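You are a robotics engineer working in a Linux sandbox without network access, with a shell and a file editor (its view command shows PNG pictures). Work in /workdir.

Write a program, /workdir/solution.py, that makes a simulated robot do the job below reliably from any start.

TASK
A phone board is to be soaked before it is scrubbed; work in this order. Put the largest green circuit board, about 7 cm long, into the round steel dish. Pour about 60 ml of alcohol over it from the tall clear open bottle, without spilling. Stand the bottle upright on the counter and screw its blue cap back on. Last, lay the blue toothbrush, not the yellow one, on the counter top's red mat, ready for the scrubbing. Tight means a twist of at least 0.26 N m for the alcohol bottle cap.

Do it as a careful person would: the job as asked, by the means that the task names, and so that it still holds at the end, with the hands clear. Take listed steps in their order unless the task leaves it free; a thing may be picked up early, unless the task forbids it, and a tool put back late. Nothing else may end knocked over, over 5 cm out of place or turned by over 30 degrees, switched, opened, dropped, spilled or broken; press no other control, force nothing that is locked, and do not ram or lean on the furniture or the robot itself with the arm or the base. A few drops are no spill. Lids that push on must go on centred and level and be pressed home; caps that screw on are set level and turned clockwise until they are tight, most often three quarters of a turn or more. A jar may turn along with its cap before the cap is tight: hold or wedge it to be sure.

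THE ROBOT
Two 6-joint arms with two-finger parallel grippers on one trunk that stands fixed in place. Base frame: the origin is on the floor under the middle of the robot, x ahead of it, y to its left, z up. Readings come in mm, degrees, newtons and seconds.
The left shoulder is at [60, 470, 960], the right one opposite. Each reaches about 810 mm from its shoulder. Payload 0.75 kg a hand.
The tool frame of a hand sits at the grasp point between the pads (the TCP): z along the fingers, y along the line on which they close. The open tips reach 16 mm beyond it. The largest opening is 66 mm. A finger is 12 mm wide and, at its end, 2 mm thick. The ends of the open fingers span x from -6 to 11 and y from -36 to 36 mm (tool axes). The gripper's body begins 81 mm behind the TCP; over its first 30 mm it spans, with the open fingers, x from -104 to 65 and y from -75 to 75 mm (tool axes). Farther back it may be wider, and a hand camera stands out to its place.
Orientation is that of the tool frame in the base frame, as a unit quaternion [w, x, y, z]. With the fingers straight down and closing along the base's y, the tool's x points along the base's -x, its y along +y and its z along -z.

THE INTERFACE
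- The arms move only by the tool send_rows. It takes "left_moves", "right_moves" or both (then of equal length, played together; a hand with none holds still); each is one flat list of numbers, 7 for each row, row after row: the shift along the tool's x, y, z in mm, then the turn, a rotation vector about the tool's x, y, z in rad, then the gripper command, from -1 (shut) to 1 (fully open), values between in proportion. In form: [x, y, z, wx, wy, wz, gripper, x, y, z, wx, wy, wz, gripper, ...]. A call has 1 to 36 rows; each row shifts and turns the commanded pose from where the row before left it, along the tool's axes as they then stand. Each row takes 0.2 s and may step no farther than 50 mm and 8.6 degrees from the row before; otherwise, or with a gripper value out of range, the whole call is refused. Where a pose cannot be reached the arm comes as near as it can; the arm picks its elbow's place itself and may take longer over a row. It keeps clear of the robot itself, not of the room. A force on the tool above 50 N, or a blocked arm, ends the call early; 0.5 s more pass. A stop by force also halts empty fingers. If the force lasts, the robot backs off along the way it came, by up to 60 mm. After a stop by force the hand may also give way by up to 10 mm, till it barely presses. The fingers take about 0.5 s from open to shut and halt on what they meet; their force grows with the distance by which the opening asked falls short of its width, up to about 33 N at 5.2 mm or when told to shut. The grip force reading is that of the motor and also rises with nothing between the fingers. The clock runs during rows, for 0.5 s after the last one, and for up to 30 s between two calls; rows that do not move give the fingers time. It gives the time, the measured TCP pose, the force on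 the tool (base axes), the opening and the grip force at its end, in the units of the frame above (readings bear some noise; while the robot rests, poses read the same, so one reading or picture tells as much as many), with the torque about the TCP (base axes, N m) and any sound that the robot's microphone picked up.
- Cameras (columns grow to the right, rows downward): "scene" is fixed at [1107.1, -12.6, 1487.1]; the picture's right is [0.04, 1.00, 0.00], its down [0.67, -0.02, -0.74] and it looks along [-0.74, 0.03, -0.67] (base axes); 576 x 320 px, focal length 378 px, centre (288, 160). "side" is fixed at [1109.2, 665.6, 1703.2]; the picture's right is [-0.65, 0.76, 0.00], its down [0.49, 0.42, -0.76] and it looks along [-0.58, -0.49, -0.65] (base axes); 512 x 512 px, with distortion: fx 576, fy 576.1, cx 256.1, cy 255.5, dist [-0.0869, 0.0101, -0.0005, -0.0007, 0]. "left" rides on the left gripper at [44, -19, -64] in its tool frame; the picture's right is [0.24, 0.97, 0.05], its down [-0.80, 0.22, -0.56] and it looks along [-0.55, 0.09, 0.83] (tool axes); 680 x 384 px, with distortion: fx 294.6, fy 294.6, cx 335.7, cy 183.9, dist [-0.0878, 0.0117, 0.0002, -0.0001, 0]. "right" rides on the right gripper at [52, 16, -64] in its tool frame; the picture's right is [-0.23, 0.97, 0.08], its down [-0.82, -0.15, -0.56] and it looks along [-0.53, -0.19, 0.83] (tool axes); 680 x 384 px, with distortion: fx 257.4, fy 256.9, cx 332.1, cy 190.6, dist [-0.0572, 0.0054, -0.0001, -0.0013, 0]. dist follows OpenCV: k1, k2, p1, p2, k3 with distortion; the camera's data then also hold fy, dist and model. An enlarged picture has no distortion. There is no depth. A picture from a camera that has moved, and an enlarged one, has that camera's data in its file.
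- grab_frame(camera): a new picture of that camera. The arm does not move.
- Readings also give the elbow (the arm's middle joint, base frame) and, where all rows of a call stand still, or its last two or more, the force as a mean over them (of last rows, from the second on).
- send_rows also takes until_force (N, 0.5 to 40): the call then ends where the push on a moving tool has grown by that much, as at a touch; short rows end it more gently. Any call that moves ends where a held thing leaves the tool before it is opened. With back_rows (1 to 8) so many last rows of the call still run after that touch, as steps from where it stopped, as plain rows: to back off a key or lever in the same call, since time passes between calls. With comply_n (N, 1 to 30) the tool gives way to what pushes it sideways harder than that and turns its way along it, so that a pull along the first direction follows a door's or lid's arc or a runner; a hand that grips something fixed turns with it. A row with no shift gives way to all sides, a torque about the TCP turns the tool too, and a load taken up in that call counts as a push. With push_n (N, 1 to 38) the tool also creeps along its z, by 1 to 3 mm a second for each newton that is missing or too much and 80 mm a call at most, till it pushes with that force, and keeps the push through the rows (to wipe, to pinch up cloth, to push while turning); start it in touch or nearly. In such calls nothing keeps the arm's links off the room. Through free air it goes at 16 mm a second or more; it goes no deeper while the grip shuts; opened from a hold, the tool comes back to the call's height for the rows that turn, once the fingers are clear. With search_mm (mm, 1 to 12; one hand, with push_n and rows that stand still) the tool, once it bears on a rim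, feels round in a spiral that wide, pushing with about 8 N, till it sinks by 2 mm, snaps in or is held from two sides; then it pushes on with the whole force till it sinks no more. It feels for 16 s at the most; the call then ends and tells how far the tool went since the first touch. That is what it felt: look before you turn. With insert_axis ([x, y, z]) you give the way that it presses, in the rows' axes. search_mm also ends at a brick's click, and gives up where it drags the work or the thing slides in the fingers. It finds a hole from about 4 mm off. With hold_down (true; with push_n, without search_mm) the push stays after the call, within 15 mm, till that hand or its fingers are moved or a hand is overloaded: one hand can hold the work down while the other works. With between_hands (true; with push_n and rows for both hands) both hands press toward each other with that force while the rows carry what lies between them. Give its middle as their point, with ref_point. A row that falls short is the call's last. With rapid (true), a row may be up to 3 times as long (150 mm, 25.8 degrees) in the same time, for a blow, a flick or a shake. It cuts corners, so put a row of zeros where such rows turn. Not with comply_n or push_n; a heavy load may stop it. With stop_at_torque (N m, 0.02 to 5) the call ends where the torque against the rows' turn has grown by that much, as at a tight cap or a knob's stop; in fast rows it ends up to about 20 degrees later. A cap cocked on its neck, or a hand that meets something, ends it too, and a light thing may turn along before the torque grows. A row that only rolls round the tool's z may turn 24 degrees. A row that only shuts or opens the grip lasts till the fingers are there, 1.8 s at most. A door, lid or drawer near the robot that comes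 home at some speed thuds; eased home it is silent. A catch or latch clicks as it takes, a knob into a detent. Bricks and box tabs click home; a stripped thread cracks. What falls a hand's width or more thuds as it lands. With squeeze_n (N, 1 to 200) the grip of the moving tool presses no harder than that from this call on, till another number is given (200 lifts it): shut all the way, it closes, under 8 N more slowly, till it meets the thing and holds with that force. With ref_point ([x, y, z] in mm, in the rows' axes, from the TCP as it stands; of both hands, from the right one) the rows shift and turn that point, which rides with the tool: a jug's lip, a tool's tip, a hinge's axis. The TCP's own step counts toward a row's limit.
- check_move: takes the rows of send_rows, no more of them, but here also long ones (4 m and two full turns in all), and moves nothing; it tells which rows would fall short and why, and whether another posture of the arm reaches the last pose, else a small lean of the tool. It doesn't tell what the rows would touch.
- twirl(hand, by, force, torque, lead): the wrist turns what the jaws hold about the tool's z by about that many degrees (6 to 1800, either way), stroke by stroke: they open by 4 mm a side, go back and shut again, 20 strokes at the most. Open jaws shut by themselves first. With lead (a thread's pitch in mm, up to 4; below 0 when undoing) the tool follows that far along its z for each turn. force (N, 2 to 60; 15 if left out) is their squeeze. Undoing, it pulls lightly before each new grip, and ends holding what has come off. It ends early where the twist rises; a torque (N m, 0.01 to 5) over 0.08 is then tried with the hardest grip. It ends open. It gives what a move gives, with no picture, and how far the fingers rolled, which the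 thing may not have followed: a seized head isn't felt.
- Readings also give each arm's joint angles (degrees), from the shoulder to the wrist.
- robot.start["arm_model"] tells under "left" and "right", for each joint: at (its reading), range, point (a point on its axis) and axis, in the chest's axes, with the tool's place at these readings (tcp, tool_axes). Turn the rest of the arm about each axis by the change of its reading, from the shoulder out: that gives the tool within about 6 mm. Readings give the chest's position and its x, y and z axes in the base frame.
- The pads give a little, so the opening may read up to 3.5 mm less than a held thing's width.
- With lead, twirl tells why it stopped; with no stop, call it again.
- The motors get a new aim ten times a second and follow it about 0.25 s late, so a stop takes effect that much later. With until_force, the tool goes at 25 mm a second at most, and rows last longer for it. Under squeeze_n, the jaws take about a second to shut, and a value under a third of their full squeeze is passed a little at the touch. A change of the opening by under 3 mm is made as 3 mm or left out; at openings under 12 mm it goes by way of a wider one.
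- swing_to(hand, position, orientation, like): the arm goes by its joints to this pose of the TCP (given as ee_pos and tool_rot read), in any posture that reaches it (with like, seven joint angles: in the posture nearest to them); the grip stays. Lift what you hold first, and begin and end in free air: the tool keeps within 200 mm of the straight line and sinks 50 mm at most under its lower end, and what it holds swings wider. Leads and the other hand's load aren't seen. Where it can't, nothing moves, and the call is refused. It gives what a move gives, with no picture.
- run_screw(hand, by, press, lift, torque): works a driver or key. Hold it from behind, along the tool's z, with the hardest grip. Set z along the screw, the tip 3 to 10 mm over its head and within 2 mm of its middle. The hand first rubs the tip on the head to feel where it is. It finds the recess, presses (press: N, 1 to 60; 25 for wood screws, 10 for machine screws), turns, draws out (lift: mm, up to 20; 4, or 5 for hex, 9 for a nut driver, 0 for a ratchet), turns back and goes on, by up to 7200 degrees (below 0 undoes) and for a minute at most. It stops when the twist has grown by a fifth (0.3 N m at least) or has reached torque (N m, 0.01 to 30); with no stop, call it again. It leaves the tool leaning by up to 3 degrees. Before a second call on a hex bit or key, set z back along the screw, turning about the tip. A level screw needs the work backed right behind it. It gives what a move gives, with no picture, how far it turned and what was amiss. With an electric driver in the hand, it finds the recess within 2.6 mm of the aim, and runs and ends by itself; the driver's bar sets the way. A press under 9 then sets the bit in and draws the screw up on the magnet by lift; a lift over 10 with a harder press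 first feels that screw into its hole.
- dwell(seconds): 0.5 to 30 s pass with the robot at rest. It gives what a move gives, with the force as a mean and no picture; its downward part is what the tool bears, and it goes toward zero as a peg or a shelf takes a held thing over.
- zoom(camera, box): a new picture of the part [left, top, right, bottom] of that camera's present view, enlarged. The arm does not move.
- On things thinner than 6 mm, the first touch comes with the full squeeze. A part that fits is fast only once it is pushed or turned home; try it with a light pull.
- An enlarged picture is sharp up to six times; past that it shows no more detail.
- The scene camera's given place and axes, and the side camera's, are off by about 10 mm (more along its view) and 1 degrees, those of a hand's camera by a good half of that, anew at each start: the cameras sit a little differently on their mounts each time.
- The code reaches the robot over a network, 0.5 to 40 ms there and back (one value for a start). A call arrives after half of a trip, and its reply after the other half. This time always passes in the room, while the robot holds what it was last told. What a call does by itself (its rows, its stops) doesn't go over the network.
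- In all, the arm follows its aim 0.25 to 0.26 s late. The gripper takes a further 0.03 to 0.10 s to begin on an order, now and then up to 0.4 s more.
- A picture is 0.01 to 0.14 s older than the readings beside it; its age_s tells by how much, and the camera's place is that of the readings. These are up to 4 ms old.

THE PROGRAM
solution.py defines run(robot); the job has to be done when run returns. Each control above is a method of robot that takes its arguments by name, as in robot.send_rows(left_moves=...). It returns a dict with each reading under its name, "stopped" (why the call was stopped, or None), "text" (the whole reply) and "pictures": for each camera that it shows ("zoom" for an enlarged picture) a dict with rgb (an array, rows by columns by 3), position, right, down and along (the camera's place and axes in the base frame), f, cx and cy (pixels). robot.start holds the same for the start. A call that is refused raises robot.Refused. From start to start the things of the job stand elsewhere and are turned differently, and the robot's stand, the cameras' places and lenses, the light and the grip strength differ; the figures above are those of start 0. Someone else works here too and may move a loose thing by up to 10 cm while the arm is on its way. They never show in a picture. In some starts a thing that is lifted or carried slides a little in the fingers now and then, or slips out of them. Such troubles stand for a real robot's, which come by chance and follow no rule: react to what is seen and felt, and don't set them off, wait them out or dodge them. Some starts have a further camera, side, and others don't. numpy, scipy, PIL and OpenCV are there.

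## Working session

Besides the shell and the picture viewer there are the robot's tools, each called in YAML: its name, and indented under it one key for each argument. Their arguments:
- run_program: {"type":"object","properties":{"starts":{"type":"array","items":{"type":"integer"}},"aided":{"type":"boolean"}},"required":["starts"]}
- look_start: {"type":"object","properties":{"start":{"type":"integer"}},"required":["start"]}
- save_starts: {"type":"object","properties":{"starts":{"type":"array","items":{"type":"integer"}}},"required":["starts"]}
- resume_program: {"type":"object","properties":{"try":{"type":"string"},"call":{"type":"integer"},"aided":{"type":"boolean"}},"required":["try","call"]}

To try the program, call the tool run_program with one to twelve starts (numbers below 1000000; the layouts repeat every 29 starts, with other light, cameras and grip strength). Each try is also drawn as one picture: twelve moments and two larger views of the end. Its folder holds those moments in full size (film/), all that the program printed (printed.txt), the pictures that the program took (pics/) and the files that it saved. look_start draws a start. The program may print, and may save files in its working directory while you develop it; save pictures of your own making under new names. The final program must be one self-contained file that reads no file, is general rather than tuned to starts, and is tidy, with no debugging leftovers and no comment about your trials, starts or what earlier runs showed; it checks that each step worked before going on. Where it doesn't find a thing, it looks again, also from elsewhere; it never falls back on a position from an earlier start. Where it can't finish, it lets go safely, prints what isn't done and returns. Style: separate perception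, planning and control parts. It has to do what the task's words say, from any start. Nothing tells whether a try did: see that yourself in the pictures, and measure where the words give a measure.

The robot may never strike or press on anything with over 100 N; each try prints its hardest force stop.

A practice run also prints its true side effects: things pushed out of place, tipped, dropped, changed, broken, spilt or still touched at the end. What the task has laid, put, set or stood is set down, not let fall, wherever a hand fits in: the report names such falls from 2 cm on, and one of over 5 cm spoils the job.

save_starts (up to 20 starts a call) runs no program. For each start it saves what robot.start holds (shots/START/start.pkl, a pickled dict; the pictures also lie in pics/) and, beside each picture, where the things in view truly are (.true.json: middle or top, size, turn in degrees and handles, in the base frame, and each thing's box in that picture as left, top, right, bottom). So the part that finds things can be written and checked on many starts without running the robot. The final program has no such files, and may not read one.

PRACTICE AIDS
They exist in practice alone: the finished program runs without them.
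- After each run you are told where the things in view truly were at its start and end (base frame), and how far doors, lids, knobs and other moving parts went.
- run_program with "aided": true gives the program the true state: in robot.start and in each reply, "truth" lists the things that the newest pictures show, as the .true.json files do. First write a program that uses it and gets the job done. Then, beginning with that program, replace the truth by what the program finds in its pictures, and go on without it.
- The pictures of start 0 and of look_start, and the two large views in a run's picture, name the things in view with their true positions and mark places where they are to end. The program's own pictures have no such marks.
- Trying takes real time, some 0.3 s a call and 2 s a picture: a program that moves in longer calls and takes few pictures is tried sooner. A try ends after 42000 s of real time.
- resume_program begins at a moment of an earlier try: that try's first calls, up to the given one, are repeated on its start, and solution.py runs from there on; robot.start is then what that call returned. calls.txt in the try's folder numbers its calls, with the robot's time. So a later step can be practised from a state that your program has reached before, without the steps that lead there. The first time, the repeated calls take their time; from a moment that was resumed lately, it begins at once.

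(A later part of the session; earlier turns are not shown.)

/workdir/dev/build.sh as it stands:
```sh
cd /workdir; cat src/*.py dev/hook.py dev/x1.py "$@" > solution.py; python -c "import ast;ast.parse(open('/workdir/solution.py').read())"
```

View /workdir/tmp/z302.png

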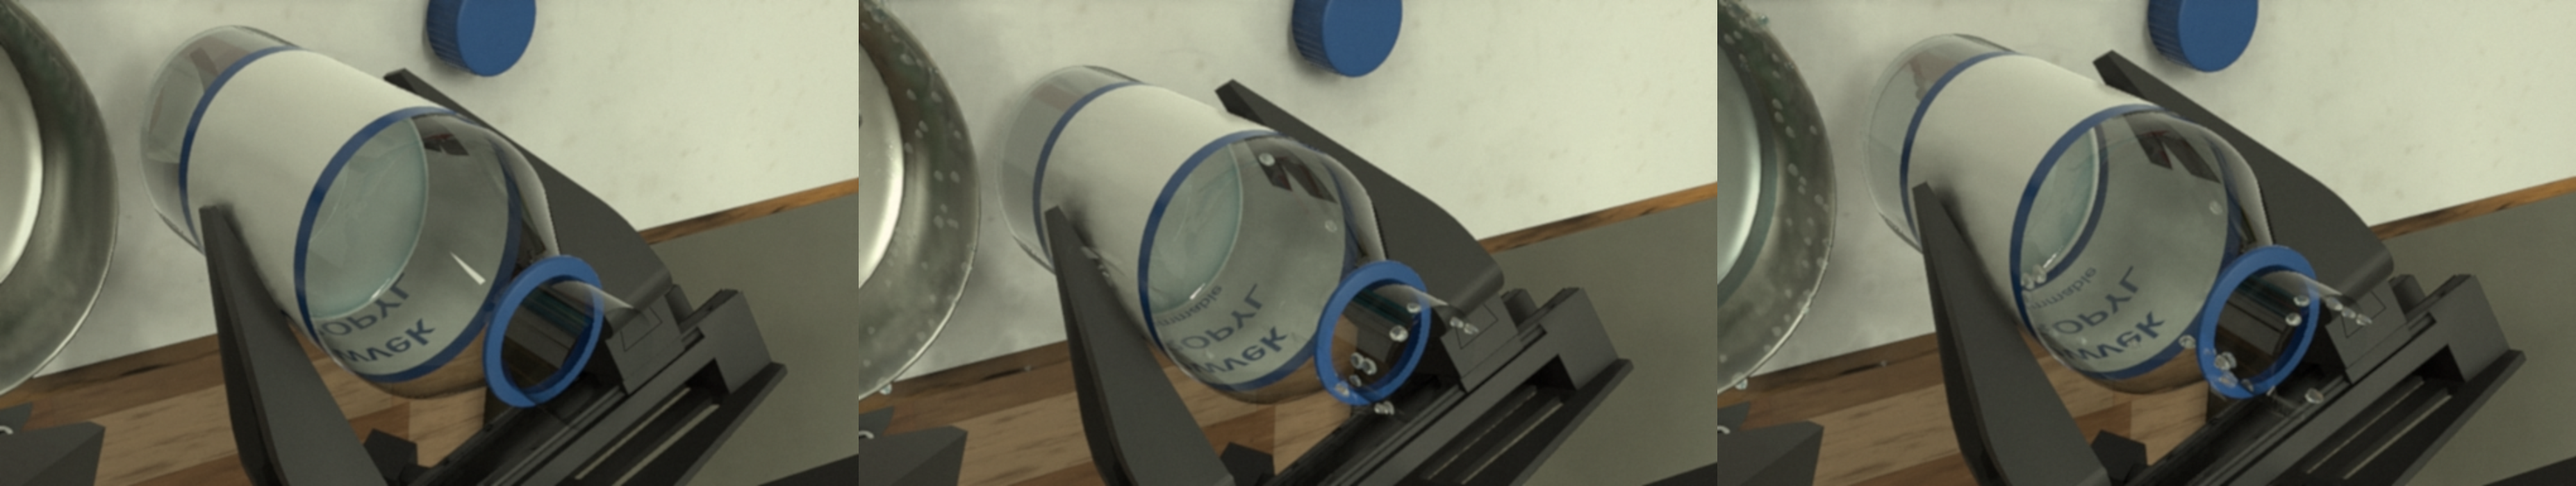

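```bash
cd /workdir && sh dev/build.sh && wc -l solution.py && cat dev/hook.py dev/x1.py
```

```text
2370 solution.py


import pickle as _pk, os as _os, traceback as _tb, time as _time
np.set_printoptions(precision=1,suppress=True,linewidth=190,legacy='1.25')
_N=[]; _F=open('notes.txt','w'); _S=int(_os.getcwd().split('start')[-1].split('_')[0]) if 'start' in _os.getcwd() else 0
def _fmt(x):
    if isinstance(x,View): return f'V{x.n}'
    if isinstance(x,(float,np.floating)): return f'{x:.2f}'
    if isinstance(x,np.ndarray) and x.shape==(4,4): return str(x[:3,3])
    if isinstance(x,dict): return str(x.get('stopped'))+' | '+' / '.join(l for l in x['text'].split('\n') if not l.startswith(('left','right','chest','truth')))[:500]
    return str(x) if not callable(x) and not isinstance(x,(Job,Arm)) else ''
_X={}
def note(tag,*a):
    if tag=='view':
        v=a[0]; v.n=len(_rec.log); _N.append((tag,v.n,v)); return
    _N.append((tag,len(_rec.log),*[('V',x.n) if isinstance(x,View) else x for x in a if not callable(x) and not isinstance(x,(Job,Arm,dict))]))
    if tag!='sent': print(len(_rec.log),_rec.t,tag,*map(_fmt,a),file=_F,flush=True)
    if tag=='step': _save(a[1],a[0])
    if tag in _X: _X[tag](*a)
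def _save(job,name):
    if job.scene.ground is None: return
    d=dict(call=len(_rec.log),arms=[{k:(v.__dict__ if isinstance(v,ArmModel) else v) for k,v in a.__dict__.items() if k not in('robot','other','reply')} for a in job.arms],scene=(job.scene.counter,job.scene.ground.__dict__,job.scene.things),job={k:v for k,v in job.__dict__.items() if k not in('robot','arms','left','right','scene','plan')})
    _pk.dump(d,open(f'state_{name}.pkl','wb'))
class _Rec:
    def __init__(s,r): s._r=r; s.log=[]; s.start=r.start; s.Refused=r.Refused; s.t=0
    def __getattr__(s,n):
        f=getattr(s._r,n)
        def g(**k):
            try: r=f(**k)
            except s.Refused as e:
                s.log.append((n,k,str(e))); raise
            s.t=r.get('t',s.t); s.log.append((n,k,{**r,'pictures':None,'wall':_time.time()})); return r
        return g
_run=run
def run(robot):
    global _rec
    _rec=_Rec(robot)
    try: _run(_rec)
    except Exception: print(_tb.format_exc(),file=_F,flush=True); print(_tb.format_exc()[-120:])
    finally:
        _pk.dump((_rec.start,_rec.log),open('log.pkl','wb'))
        _pk.dump([(*n[:2],{k:v for k,v in n[2].__dict__.items() if k not in('cues','hidden')}) if n[0]=='view' else n for n in _N],open('notes.pkl','wb'))
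def _T(arm): return {o['name']:o for o in arm.reply.get('truth') or []}
def _top(tilt,t,arm):
    b=_T(arm).get('alcohol bottle')
    if b: note('true tilt',b['tilt'],b['foot_top_z'],b['centre'],apply(arm.load,74*UP))
def _poured(*a): _N.append(('tilts',0,a[-1]()))
def _rel(a,b):
    def f(*x):
        T=_T(x[-1])
        if a in T and b in T: note('true',np.subtract(T[a]['centre'],T[b]['centre']),T[a]['tilt'],T[b]['tilt'])
    return f
_c=_rel('alcohol bottle cap','alcohol bottle')
_X.update(top=_top,POURED=_poured,hooked=_c,regrip=_c,seated=_c,turned=_c,lowered=_rel('donor board','steel wash dish'))
```

run_program:
  starts: [302]

```text
start 302: the program ran to its end; ended at 989 s after 534 calls; force stops 0; side effects: none; picture: runs/045_start302/film.png
truly, at the start (base frame, mm): donor board middle [323.0, 161.0, 790.0], turned 72.0 degrees; steel wash dish middle [384.0, 3.0, 809.0], turned -156.0 degrees; alcohol bottle middle [511.0, -104.0, 862.0], turned -121.0 degrees; repair counter top [664.0, 149.0, 788.0], turned 95.0 degrees; old toothbrush middle [561.0, -348.0, 795.0], turned -69.0 degrees; red heat mat top [624.0, -100.0, 790.0], turned 100.0 degrees; alcohol bottle cap middle [416.0, -175.0, 796.0], turned 45.0 degrees; black glue tube middle [586.0, 95.0, 794.0], turned -85.0 degrees; black glue cap middle [583.0, 135.0, 799.0], turned -85.0 degrees; clear glue tube middle [621.0, 98.0, 794.0], turned -85.0 degrees; clear glue cap middle [618.0, 138.0, 799.0], turned -85.0 degrees; cross screwdriver middle [668.0, 59.0, 837.0], turned 95.0 degrees; hex screwdriver middle [663.0, 120.0, 837.0], turned 95.0 degrees; star screwdriver middle [669.0, 79.0, 837.0], turned 95.0 degrees; tripoint screwdriver middle [667.0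, 102.0, 837.0], turned 95.0 degrees; screwdriver block middle [667.0, 91.0, 806.0], turned 95.0 degrees
truly, at the end (base frame, mm): donor board middle [392.0, 2.0, 793.0], turned 69.0 degrees; steel wash dish middle [384.0, 3.0, 809.0], turned -156.0 degrees; alcohol bottle middle [493.0, -121.0, 862.0], turned -113.0 degrees; repair counter top [664.0, 149.0, 788.0], turned 95.0 degrees; old toothbrush middle [624.0, -99.0, 797.0], turned 110.0 degrees; red heat mat top [621.0, -101.0, 790.0], turned 100.0 degrees; earpiece drawer middle [602.0, 584.0, 951.0], slid to 0.0 (shut 0.0, open 90.0); alcohol bottle cap middle [493.0, -121.0, 931.0], turned 151.0 degrees; cell charger plug middle [598.0, 402.0, 821.0], turned 95.0 degrees; UV lamp plug middle [591.0, 490.0, 821.0], turned 95.0 degrees; motor drawer middle [602.0, 584.0, 902.0], slid to 0.0 (shut 0.0, open 90.0); screen warmer plug middle [605.0, 313.0, 821.0], turned 95.0 degrees; ringer drawer middle [595.0, 665.0, 951.0], slid to 0.0 (shut 0.0, open 90.0); shield drawer middle [602.0, 584.0, 853.0], slid to 0.0 (shut 0.0, open 90.0); dispenser dish middle [685.0, -327.0, 886.0], slid to -0.0 (shut 0.0, open 5.0); hot-air station plug middle [670.0, -413.0, 821.0], turned 95.0 degrees
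truly, parts that move: earpiece drawer slides from 0 (shut) to 90 (open) mm: 0 at the start, 0 to 0 on the way, 0 at the end; motor drawer slides from 0 (shut) to 90 (open) mm: 0 at the start, 0 to 0 on the way, 0 at the end; ringer drawer slides from 0 (shut) to 90 (open) mm: 0 at the start, 0 to 0 on the way, 0 at the end; shield drawer slides from 0 (shut) to 90 (open) mm: 0 at the start, 0 to 0 on the way, 0 at the end; sim tray drawer slides from 0 (shut) to 90 (open) mm: 0 at the start, 0 to 0 on the way, 0 at the end; dispenser dish slides from 0 (shut) to 5 (open) mm: -0 at the start, -0 to -0 on the way, -0 at the end
Poured 64 ml.
Trouble: the cap doesn't go onto the neck.
Trouble: the cap doesn't go onto the neck.
Trouble: the cap doesn't go onto the neck.
Trouble: the right arm didn't follow its path.
Done.
```

```bash
cd /workdir && grep -n -v -E " (creep|roll) " runs/045_start302/notes.txt | cut -c1-220 | sed -n 1,220p
```

```text
1:0 0 step survey 
2:52 91.2 calibrated 0.22 249
3:52 91.2 locate board 24 0.64 1.00 [324. 164. 781.] 72.00
4:52 91.2 locate dish 24 0.32 0.96 [384.2   7.2 783.3] 0.00
5:52 91.2 locate bottle 24 0.65 0.64 [512.3 -99.  781.8] 0.00
6:52 91.2 locate cap 24 0.86 0.89 [ 416.3 -172.   786.6] 0.00
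7:52 91.2 locate brush 24 0.80 0.99 [ 564.2 -345.9  781.9] -68.47
8:52 91.2 locate mat 24 0.74 1.00 [628. -94. 781.] 102.00
9:52 91.2 step put_board_in_dish 
10:55 112.7 confirm board 0.21 0.81 [-2.2 -2.4  3. ] 0.02 V55
12:61 122.5 touch 0 [-0.3 -0.6  0.1] 6.50
13:62 123.8 touch 2 [-0.1 -0.8 -0. ] 11.80
14:63 125.1 touch 4 [ 0.  -0.9  0. ] 13.70
15:65 128.1 hold board 7.50
16:68 133.4 confirm dish inf 1.00 [ 0.8 -0.9  0. ] 0.00 V68
18:72 138.0 confirm dish inf 1.00 [-0.1  0.1  0. ] 0.00 V72
19:73 141.0 lowered [-0.8 -1.2  1.3] 16.11 
20:78 148.9 confirm dish inf 1.00 [-1.2  0.9  0. ] 0.00 V78
21:78 148.9 in dish V78
22:78 148.9 share edge 0.71 V78
23:78 148.9 step pour_alcohol 
24:79 154.9 stand 90.50 16
25:81 167.3 confirm bottle inf 0.97 [-1.3 -1.  -1.3] 0.00 V81
26:83 169.0 confirm bottle inf 0.95 [0.1 0.2 0.3] 0.00 V83
28:87 175.5 hold bottle 51.70
29:88 175.5 fingers bottle 0.68 [-0.1 -1.1 -0.2] [ 0.1  1.3 -0.2] V88
30:90 179.9 fingers bottle 0.73 [0. 0. 0.] [0. 0. 0.] V90
31:93 186.7 level V93 [385.5 -83.5 799.3]
32:93 186.7 wall 0.87 85.80 132.02 1.23 1.21 
33:95 189.8 fingers bottle 0.55 [0. 0. 0.] [0. 0. 0.] V95
34:96 189.8 confirm dish inf 0.99 [0.1 0.  0. ] 0.00 V96
35:96 189.8 fingers bottle 0.38 [0. 0. 0.] [0. 0. 0.] V96
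36:98 194.2 fingers bottle 0.67 [0. 0. 0.] [0. 0. 0.] V98
37:99 194.2 confirm dish inf 0.98 [0.4 0.  0. ] 0.00 V99
38:99 194.2 fingers bottle 0.85 [0. 0. 0.] [0. 0. 0.] V99
39:100 200.2 top 90.20 90.29 
40:103 210.1 fingers bottle 0.71 [0. 0. 0.] [0. 0. 0.] V103
41:105 211.7 level V105 [385.5 -85.2 799.6]
42:105 211.7 wall 0.87 85.80 95.07 1.17 1.10 
43:105 211.7 POURED 132.02 93.14 95.07 90.29 11.00 
44:107 214.8 fingers bottle 0.59 [ 0.8 -0.  -0.9] [ 0.1 -1.6 -1.3] V107
45:108 214.8 confirm dish inf 1.00 [-0.5  0.1  0. ] 0.00 V108
46:108 214.8 fingers bottle 0.36 [0. 0. 0.] [0. 0. 0.] V108
47:110 219.4 fingers bottle 0.64 [0. 0. 0.] [0. 0. 0.] V110
48:111 219.4 confirm dish inf 1.00 [ 0.4 -0.   0. ] 0.00 V111
49:111 219.4 fingers bottle 0.85 [0. 0. 0.] [0. 0. 0.] V111
50:112 224.8 top 92.67 92.90 
51:115 234.7 fingers bottle 0.69 [ 0.2 -0.2 -2.8] [-0.1  1.3  0.9] V115
52:117 236.3 level V117 [384.8 -87.7 798.7]
53:117 236.3 wall 0.82 85.60 68.47 0.66 0.49 
54:117 236.3 POURED 95.07 70.21 68.47 92.90 12.00 
55:117 236.3 step stand_bottle 
56:119 241.6 fingers bottle 0.55 [0. 0. 0.] [0. 0. 0.] V119
57:119 241.6 stand 91.51 16
58:121 251.6 fingers bottle 0.57 [0. 0. 0.] [0. 0. 0.] V121
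60:126 259.3 touch 0 [-0.5 -0.6 -0. ] 6.50
61:127 260.6 touch 2 [ 0.2  1.5 -0.7] 5.30
62:128 261.9 touch 4 [ 0.3  1.8 -0.6] 9.50
63:132 266.7 confirm bottle inf 0.94 [-0.7  0.7 -1.2] 0.00 V132
64:132 266.7 step screw_cap_on 
65:136 279.1 confirm cap 0.65 0.98 [-0.9  0.8  0. ] 0.00 V136
66:138 280.9 confirm cap 0.63 1.00 [-0.3 -0.   0. ] 0.00 V138
68:148 296.9 hold cap 28.50
69:152 310.8 confirm bottle inf 0.86 [2.6 0.2 1.4] 0.00 V152
70:154 312.6 confirm bottle inf 0.88 [-0.3  0.5  0.1] 0.00 V154
72:158 319.1 hold bottle 50.30
73:161 326.4 fingers cap 1.00 [ 0.3 -0.5  0.3] [-0.  0. -0.] V161
75:165 331.0 neck 0.67 [-0.8  0.3  0. ] V165
77:172 344.5 hooked [ 2.2 -0.6  0. ] 
78:176 348.6 fingers cap 0.95 [ 0.1 -0.1  0.1] [-0.  0.  0.] V176
80:180 353.2 neck 0.79 [1.5 1.7 0. ] V180
82:187 366.7 hooked [ 2.2  1.6 -0.2] 
83:191 370.8 fingers cap 1.00 [ 0.   0.1 -0.3] [ 0. -0.  0.] V191
85:195 375.4 neck 0.88 [2.4 2.1 0. ] V195
87:202 388.9 hooked [ 0.   1.9 -7.2] 
88:203 390.2 touch 0 [-0.1  1.8  1.8] 4.80
89:204 391.5 touch 2 [-0.8  1.6  1.8] 6.10
90:205 392.4 seated [-0.1  1.6 -2.4] 
91:206 392.4 rise 1.00 [-0.9 -0.2 -2.5] V206
93:216 424.7 touch 0 [0.6 0.2 2.8] 9.30
94:217 426.0 touch 2 [0.8 0.3 2.9] 10.60
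95:220 430.3 TROUBLE the cap doesn't go onto the neck Trouble
96:228 447.5 confirm cap 0.64 0.98 [-0.6  0.2  0. ] 0.00 V228
97:230 449.2 confirm cap 0.64 1.00 [-0.5  0.1  0. ] 0.00 V230
99:234 456.3 hold cap 28.30
100:238 470.3 confirm bottle inf 0.86 [1.8 0.5 0.1] 0.00 V238
101:240 472.0 confirm bottle inf 0.89 [-0.4  0.5  0.2] 0.00 V240
103:244 478.5 hold bottle 50.20
104:247 485.6 fingers cap 1.00 [-0.  -0.6  1. ] [-0.  0. -0.] V247
106:253 493.2 neck 0.67 [-1.2  0.3  0. ] V253
108:260 506.7 hooked [ 1.   2.8 -2.9] 
109:264 510.8 fingers cap 0.97 [-0.2  0.1 -0.1] [0. 0. 0.] V264
111:270 518.4 neck 0.67 [0.4 1.3 0. ] V270
113:277 531.9 hooked [ 0.7  2.5 -2.6] 
114:281 536.0 fingers cap 1.00 [-0.1 -0.2 -0.1] [ 0. -0.  0.] V281
116:285 540.6 neck 0.75 [1.3 1.9 0. ] V285
118:292 554.1 hooked [ 1.   0.3 -2. ] 
120:302 585.5 touch 0 [0.2 0.2 0.8] 3.10
121:303 586.8 touch 2 [0.8 0.2 0.3] 7.60
122:306 591.1 TROUBLE the cap doesn't go onto the neck Trouble
123:314 608.2 confirm cap 0.65 1.00 [ 0.5 -0.3  0. ] 0.00 V314
124:316 610.0 confirm cap 0.62 1.00 [-0.1  0.1  0. ] 0.00 V316
126:320 616.9 hold cap 28.20
127:324 630.8 confirm bottle inf 0.86 [1.8 2.1 0.1] 0.00 V324
128:326 632.6 confirm bottle inf 0.90 [-0.1 -0.2 -0. ] 0.00 V326
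130:330 639.1 hold bottle 50.20
131:333 646.2 fingers cap 1.00 [-0.6 -0.7  0.8] [ 0. -0. -0.] V333
133:339 653.8 neck 0.62 [-1.1  0.1  0. ] V339
135:346 667.2 hooked [ 1.5  2.5 -3.1] 
136:347 668.6 touch 0 [0.4 1.9 5.1] 6.20
137:348 669.9 touch 2 [0.8 2.1 4.1] 4.60
138:349 671.2 touch 4 [0.7 2.2 1. ] 5.70
139:350 672.1 seated [ 1.3  2.7 -0.8] 
140:351 672.1 rise 1.00 [ 0.   0.1 -0.5] V351
141:355 676.1 fingers cap 0.97 [ 0.4 -0.1  0.4] [0. 0. 0.] V355
143:361 683.8 neck 0.75 [0.7 1.4 0. ] V361
145:368 697.2 hooked [ 1.1  3.1 -3.6] 
146:369 698.6 touch 0 [1.1 3.  4.4] 6.20
147:370 699.9 touch 2 [0.9 3.  3.3] 6.10
148:371 701.2 touch 4 [1.6 3.2 2.4] 6.80
149:372 702.1 seated [3.4 4.5 5.8] 
150:373 702.1 rise 1.00 [-0.2 -0.3  0.3] V373
151:377 705.9 fingers cap 1.00 [-0.5  0.3 -0.2] [-0.  0. -0.] V377
153:387 719.6 neck 0.79 [1.5 2.2 0. ] V387
155:394 733.0 hooked [ 2.1  1.3 -2.7] 
157:404 764.7 touch 0 [-0.1 -0.5  0.8] 5.00
158:405 766.0 touch 2 [ 0.2 -0.2  0.6] 10.00
159:408 770.3 TROUBLE the cap doesn't go onto the neck Trouble
160:416 787.5 confirm cap 0.65 1.00 [ 0.4 -0.   0. ] 0.00 V416
161:418 789.3 confirm cap 0.62 1.00 [-0.2 -0.3  0. ] 0.00 V418
163:424 799.4 hold cap 28.20
164:428 813.3 confirm bottle inf 0.85 [2.1 1.8 0.2] 0.00 V428
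165:430 815.1 confirm bottle inf 0.90 [-0.4  0.5  0.1] 0.00 V430
167:434 821.6 hold bottle 50.40
168:437 828.7 fingers cap 1.00 [-0.4 -0.6 -0.2] [-0. -0.  0.] V437
170:447 842.4 neck 0.67 [-1.4  0.3  0. ] V447
172:454 855.8 hooked [ 1.8  3.  -2.9] 
173:456 858.9 TROUBLE the right arm didn't follow its path Trouble
174:462 865.0 fingers cap 0.97 [-0.3  0.   0.2] [-0. -0.  0.] V462
176:466 869.6 neck 0.83 [0.9 2.1 0. ] V466
178:473 883.1 hooked [-0.8 -0.2 -9.5] 
179:474 884.4 touch 0 [-0.9 -0.3 -0.5] 4.80
180:475 885.8 touch 2 [-1.1 -0.4 -0.5] 6.10
181:476 887.1 touch 4 [-1.  -0.4 -0.5] 4.20
182:477 888.0 seated [-1.2 -0.4 -9.7] 
183:478 888.0 rise 1.00 [ 0.1  0.4 -0.1] V478
184:479 889.3 regrip [-0.  -1.  -0.1] 0.70 
185:480 891.5 hold cap 28.30
199:494 909.6 turned True 281.30 
200:498 913.8 share blue 1.00 V498
201:504 930.9 step lay_brush_on_mat 
202:507 943.0 confirm brush inf 0.93 [-0.2 -0.1  0. ] 0.11 V507
203:510 946.0 confirm brush inf 0.90 [-0.6 -0.2  0. ] 0.76 V510
205:514 952.2 touch 0 [1.2 0.  2.4] 4.40
206:515 953.5 touch 2 [ 1.4 -0.2 -0.1] 5.70
207:516 954.8 touch 4 [ 1.7 -0.1 -0.3] 9.60
208:518 957.8 hold brush 13.50
209:522 970.1 red 1.00 276
211:526 976.2 touch 0 [0.7 0.4 2.7] 6.60
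212:527 977.5 touch 2 [1.  0.5 2.7] 6.40
213:533 985.5 confirm brush inf 1.00 [-0.8 -0.3  0. ] 2.36 V533
214:533 985.5 on mat V533
215:534 989.3 red 1.00 970
```

```bash
cd /workdir && grep -n -A48 "def seat_cap" src/70_job.py; cat dev/sv.py; cat dev/odd.py; cat dev/res.py
```

```text
465:    def seat_cap(self, arm):
466-        """Set the cap on the neck and let go of it; tells whether it went on.
467-
468-        It fits too closely to be set on straight. So its lowered edge is drawn against the
469-        neck, which centres it, and then it is tipped level.
470-        """
471-        bottle = self.scene.things["bottle"]
472-
473-        def over(height, tilt=0, slide=0):
474-            return capping(arm.model.shoulder, bottle, arm.held[1][:3, 3], height, tilt, slide)
475-
476-        self.go(arm, posture_for(arm, over(HANDLING["cap"].hover)))
477-        arm.squeeze_hard()
478-        self.check_load(arm)
479-        arm.creep(over(13), 4)
480-        bottle = centre_on_neck(arm.look(), bottle)
481-        arm.line(over(9), over(6, 18, 3))
482-        arm.creep(over(-2.5, 18, 3), 2.5)
483-        arm.line(over(-3, 18, -3), mm=1.5, free=False)
484-        arm.line(over(-3.5, 8, -3), over(-5, 0, -2), mm=1.5, degrees=2, free=False)
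485-        arm.line(over(-7), mm=2, free=False)
486-        note("hooked", (arm.tool - over(0))[:3, 3], arm)
487-        if arm.tool[2, 3] < over(-3)[2, 3]:
488-            arm.touch_down(over(-CAP_SEAT), 4)
489-            note("seated", (arm.tool - over(0))[:3, 3], arm)
490-            if arm.tool[2, 3] + cap_rise(arm.look(at_load=True), arm.load) < over(-5)[2, 3]:
491-                self.scene.things["cap"], self.cap_turn = levelled(arm.load, arm.load[2, 3]), 0.0
492-                arm.open_to(HANDLING["cap"].free_gap)
493-                return True
494-        self.draw_back(arm)
495-        return False
496-
497-    def turn_cap(self, arm):
498-        """Grip the seated cap anew and turn it by one stroke; tells whether it ended tight."""
499-        lip_at_cap = shifted(self.scene.things["cap"], -BOTTLE_HEIGHT * UP)
500-        tool = capping(arm.model.shoulder, lip_at_cap, CAP_IN_TOOL, 0)
501-        note("regrip", (arm.tool - tool)[:3, 3], apart(arm.tool, tool)[1], arm)
502-        if max(apart(arm.tool, tool)) > 3:
503-            arm.open_to(HANDLING["cap"].take_gap)
504-            self.go(arm, posture_for(arm, shifted(tool, 30 * UP)))
505-            self.check_cap(arm)
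506-            arm.creep(tool)
507-        arm.shut_on("cap")
508-        arm.squeeze_hard()
509-        wound = arm.q[5]
510-        tight = any(arm.screw_home(CAP_TWIST) for _ in range(3))
511-        self.cap_turn += arm.q[5] - wound
512-        note("turned", tight, self.cap_turn, arm)
513-        if tight and self.cap_turn < LEAST_CAP_TURN and self.cap_jams < 2:
exec(open('/workdir/dev/lv.py').read())
# show views: cols scale run:n,n run:tag ...
ims=[]
for a in sys.argv[3:]:
    run,w=a.split(':')
    for d in sorted(glob.glob('runs/'+run)):
        N,V=notes(d[5:])
        for x in w.split(','):
            for v in ([V[int(x)]] if x.isdigit() else list(V.values())[int(x):] if x[0]=='-' else [y for n in N if n[0]==x for y in n if isinstance(y,View)]):
                im=big(v,float(sys.argv[2])).copy(); cv2.putText(im,f'{d[14:]}:{v.n}',(4,16),0,.5,(255,255,0),2); ims.append(im)
show(ims,int(sys.argv[1]))
# odd replies in runs
import pickle,glob,sys
for d in sorted(glob.glob(f'runs/{sys.argv[1]}_start*')):
    st,log=pickle.load(open(d+'/log.pkl','rb')); c=0
    for i,(n,k,r) in enumerate(log):
        if isinstance(r,str): print(d[5:],i+1,'REFUSED',r[:200]); continue
        for key in r:
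            if key.startswith(('left_','right_','chest','stopped')) or key in('text','t','truth','pictures','wall','taken') or 'times; it' in key or 'allow a turn' in key: continue
            if (c:=c+1)<4: print(d[5:],i+1,n,key[:70],str(r[key])[:130])
def restore(robot,run0,step,first=None):
    import glob
    run0=glob.glob(f'/workdir/runs/{run0}_start{_S}')[0]
    robot.start=_pk.load(open((f'/workdir/runs/{first}_start{_S}' if first else run0)+'/log.pkl','rb'))[0]; d=_pk.load(open(f'{run0}/state_{step}.pkl','rb')); job=Job(robot); job.__dict__.update(d['job'])
    for a,s in zip(job.arms,d['arms']):
        for k,v in s.items():
            if k in('model','nominal'): m=ArmModel.__new__(ArmModel); m.__dict__=v; v=m
            setattr(a,k,v)
    G=Ground.__new__(Ground); G.__dict__=d['scene'][1]; job.scene=Scene(d['scene'][0],G,d['scene'][2]); job.plan=Planner(job.scene)
    return job
def tru(arm,name):
    o=[o for o in arm.reply['truth'] if o['name']==name][0]; return np.r_[o['centre'],o['yaw'],o['tilt']]
```

```bash
cd /workdir && export OMP_NUM_THREADS=1 && cat dev/lv.py; cat dev/x2.py; grep -n -E " (creep) " runs/045_start302/notes.txt | cut -c1-160 | sed -n 5,45p; python dev/sv.py 3 1 045_start302:165,180,195,253,339,351,373,447,466
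```

```text
import pickle,sys,glob,json
for _f in sorted(glob.glob('/workdir/src/[1-6]*.py')): exec(compile(open(_f).read(),_f,'exec'))
np.set_printoptions(precision=2,suppress=True,linewidth=190,legacy='1.25')
def loadviews(run):
    out=[]
    for d in pickle.load(open(f'/workdir/runs/{run}/views.pkl','rb')):
        v=View(d,d['frame'],d['hand'],d['q'],d['gap']); v.name=d['name']; v.d=d; out.append(v)
    return out
def circ(c,r,R=np.eye(3),n=90):
    a=np.linspace(0,2*np.pi,n,endpoint=False); return np.array(c)+np.c_[r*np.cos(a),r*np.sin(a),0*a]@R.T
def dots(im,px,col=(255,0,0),s=1,r=0):
    for p in np.reshape(px,(-1,2)):
        if np.all(np.abs(p)<5000): cv2.circle(im,tuple(np.round((p+.5)*s-.5).astype(int).tolist()),r,col,-1)
def big(v,s): return cv2.resize(v.rgb if hasattr(v,'rgb') else v,None,fx=s,fy=s,interpolation=cv2.INTER_CUBIC if s>=1 else cv2.INTER_AREA)
def show(ims,cols=2,name='m'):
    H=max(i.shape[0] for i in ims); W=max(i.shape[1] for i in ims); rows=(len(ims)+cols-1)//cols
    M=np.zeros((rows*H,cols*W,3),np.uint8)
    for k,i in enumerate(ims):
        if i.ndim==2: i=np.dstack([i]*3)
        M[(k//cols)*H:(k//cols)*H+i.shape[0],(k%cols)*W:(k%cols)*W+i.shape[1]]=i
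    cv2.imwrite(f'/workdir/tmp/{name}.png',M[...,::-1])
def logviews(run,errs=None):
    st,log=pickle.load(open(f'/workdir/runs/{run}/log.pkl','rb')); e=np.load(f'/workdir/runs/{errs or run}/err.npy'); out=[]
    for n,k,r in log:
        if n in('grab_frame','zoom') and k['camera'] in HANDS:
            h=k['camera']; p=r['pictures'][h if n=='grab_frame' else 'zoom']; N=ArmModel(st,h); M=ArmModel(st,h,e[HANDS.index(h)])
            q=min(N.postures(picture_pose(p)@inverse(N.mount)),key=lambda x:abs(x-last[h]).sum()); out.append(View(p,M.camera(q),h,q,gaps[h]))
        elif not isinstance(r,str):
            for h in HANDS:
                if h+'_joint angles' in r: last[h]=np.array(r[h+'_joint angles'])[ArmModel.MOVING]; gaps[h]=r[h+'_finger_gap']
    return st,out
last={}; gaps={}
NAMES=dict(board='donor board',dish='steel wash dish',bottle='alcohol bottle',cap='alcohol bottle cap',brush='old toothbrush',mat='red heat mat')
def calviews(run):
    st,V=logviews(run); e=np.load(f'/workdir/runs/{run}/err.npy'); M={h:ArmModel(st,h,x) for h,x in zip(HANDS,e)}
    for v in V: v.blockers=[apply(M[v.hand].tool(v.q),wire(p,6)) for p in finger_parts(v.gap)+body_parts(v.gap,0)[:2]]
    T={o['name']:o for o in st['truth']}
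    return V,T,M
def note(*a): pass
def notes(run):
    N=pickle.load(open(glob.glob(f'/workdir/runs/{run}')[0]+'/notes.pkl','rb')); V={}
    for n in N:
        if n[0]=='view': v=View.__new__(View); v.__dict__=n[2]; V[n[1]]=v
    return [(n[0],n[1],*[V[x[1]] if isinstance(x,tuple) and x[:1]==('V',) else x for x in n[2:]]) for n in N if n[0]!='view'],V
def picviews(run):
    from PIL import Image
    d=glob.glob(f'/workdir/runs/{run}')[0]; S=pickle.load(open(d+'/state_put_board_in_dish.pkl','rb')); out=[]
    def mk(x): m=ArmModel.__new__(ArmModel); m.__dict__=x; return m
    for f in sorted(glob.glob(d+'/pics/*.png')):
        h=f[:-4].split('_')[-1]
        if h not in HANDS or '/000_' in f: continue
        p=json.load(open(f[:-3]+'json')); p['rgb']=np.array(Image.open(f).convert('RGB')); a=S['arms'][HANDS.index(h)]; N,M=mk(a['nominal']),mk(a['model'])
        q=N.postures(picture_pose(p)@inverse(N.mount))[0]; v=View(p,M.camera(q),h,q,66); v.blockers=[apply(M.tool(q),wire(x,6)) for x in finger_parts(66)+body_parts(66,0)[:2]]; out.append(v)
    return out,S
_tc=Job.turn_cap
def _t(self,arm):
    if _S==206: arm.other.squeeze_hard()
    return _tc(self,arm)
Job.turn_cap=_t
67:147 294.6 creep 3 [0.1 0.5 0.1] 0.25
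71:157 317.2 creep 0 [-0.7 -0.1  0.6] 0.21
74:164 331.0 creep 0 [1.9 0.3 4.8] 0.50
76:169 337.7 creep 0 [-0.6 -1.  -2.1] 0.30
79:179 353.2 creep 0 [1.7 0.7 2. ] 0.55
81:184 359.9 creep 0 [ 0.3 -0.1 -1.8] 0.16
84:194 375.4 creep 0 [1.5 0.2 4.7] 0.81
86:199 382.1 creep 0 [-0.6  0.  -0.1] 0.34
92:215 423.1 creep 0 [-0.   0.4  1.3] 0.22
98:233 453.8 creep 0 [0.2 0.5 1.3] 0.18
102:243 476.6 creep 0 [-1.1  0.1 -0. ] 0.18
105:252 493.2 creep 1 [1.1 0.9 2.6] 0.40
107:257 499.9 creep 0 [-0.6  0.1 -1.9] 0.50
110:269 518.4 creep 1 [ 1.2  0.8 -0.1] 0.22
112:274 525.1 creep 0 [-1.5 -1.5 -2.2] 0.61
115:284 540.6 creep 0 [1.5 0.8 4.8] 0.84
117:289 547.3 creep 0 [ 0.7 -0.6 -0.7] 0.30
119:301 584.0 creep 0 [-2.6 -0.8 -1.9] 0.74
125:319 614.6 creep 0 [ 0.4 -0.4  0.8] 0.25
129:329 637.2 creep 0 [-0.3  0.2 -2.3] 0.46
132:338 653.8 creep 1 [2.4 0.4 4.2] 0.47
134:343 660.5 creep 0 [0.1 0.1 0.4] 0.19
142:360 683.8 creep 1 [0.8 1.2 4.2] 0.56
144:365 690.5 creep 0 [-0.4  0.4 -1.9] 0.22
152:386 719.6 creep 3 [1.9 1.2 5.1] 0.63
154:391 726.3 creep 0 [-1.   0.2 -3.1] 0.44
156:403 763.2 creep 0 [0.8 1.6 1.1] 0.21
162:423 796.9 creep 1 [-0.2  0.1  0.4] 0.30
166:433 819.7 creep 0 [-0.9 -0.  -0.4] 0.13
169:446 842.4 creep 3 [0.5 0.4 2.9] 0.36
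171:451 849.1 creep 0 [-0.4 -0.3 -0.5] 0.24
175:465 869.6 creep 0 [-0.1 -0.4  1.1] 0.27
177:470 876.4 creep 0 [-0.2 -0.1 -0.7] 0.23
204:513 950.6 creep 0 [ 0.4 -0.3 -0.5] 0.33
210:525 974.7 creep 0 [0.5 0.5 2.7] 0.42
```

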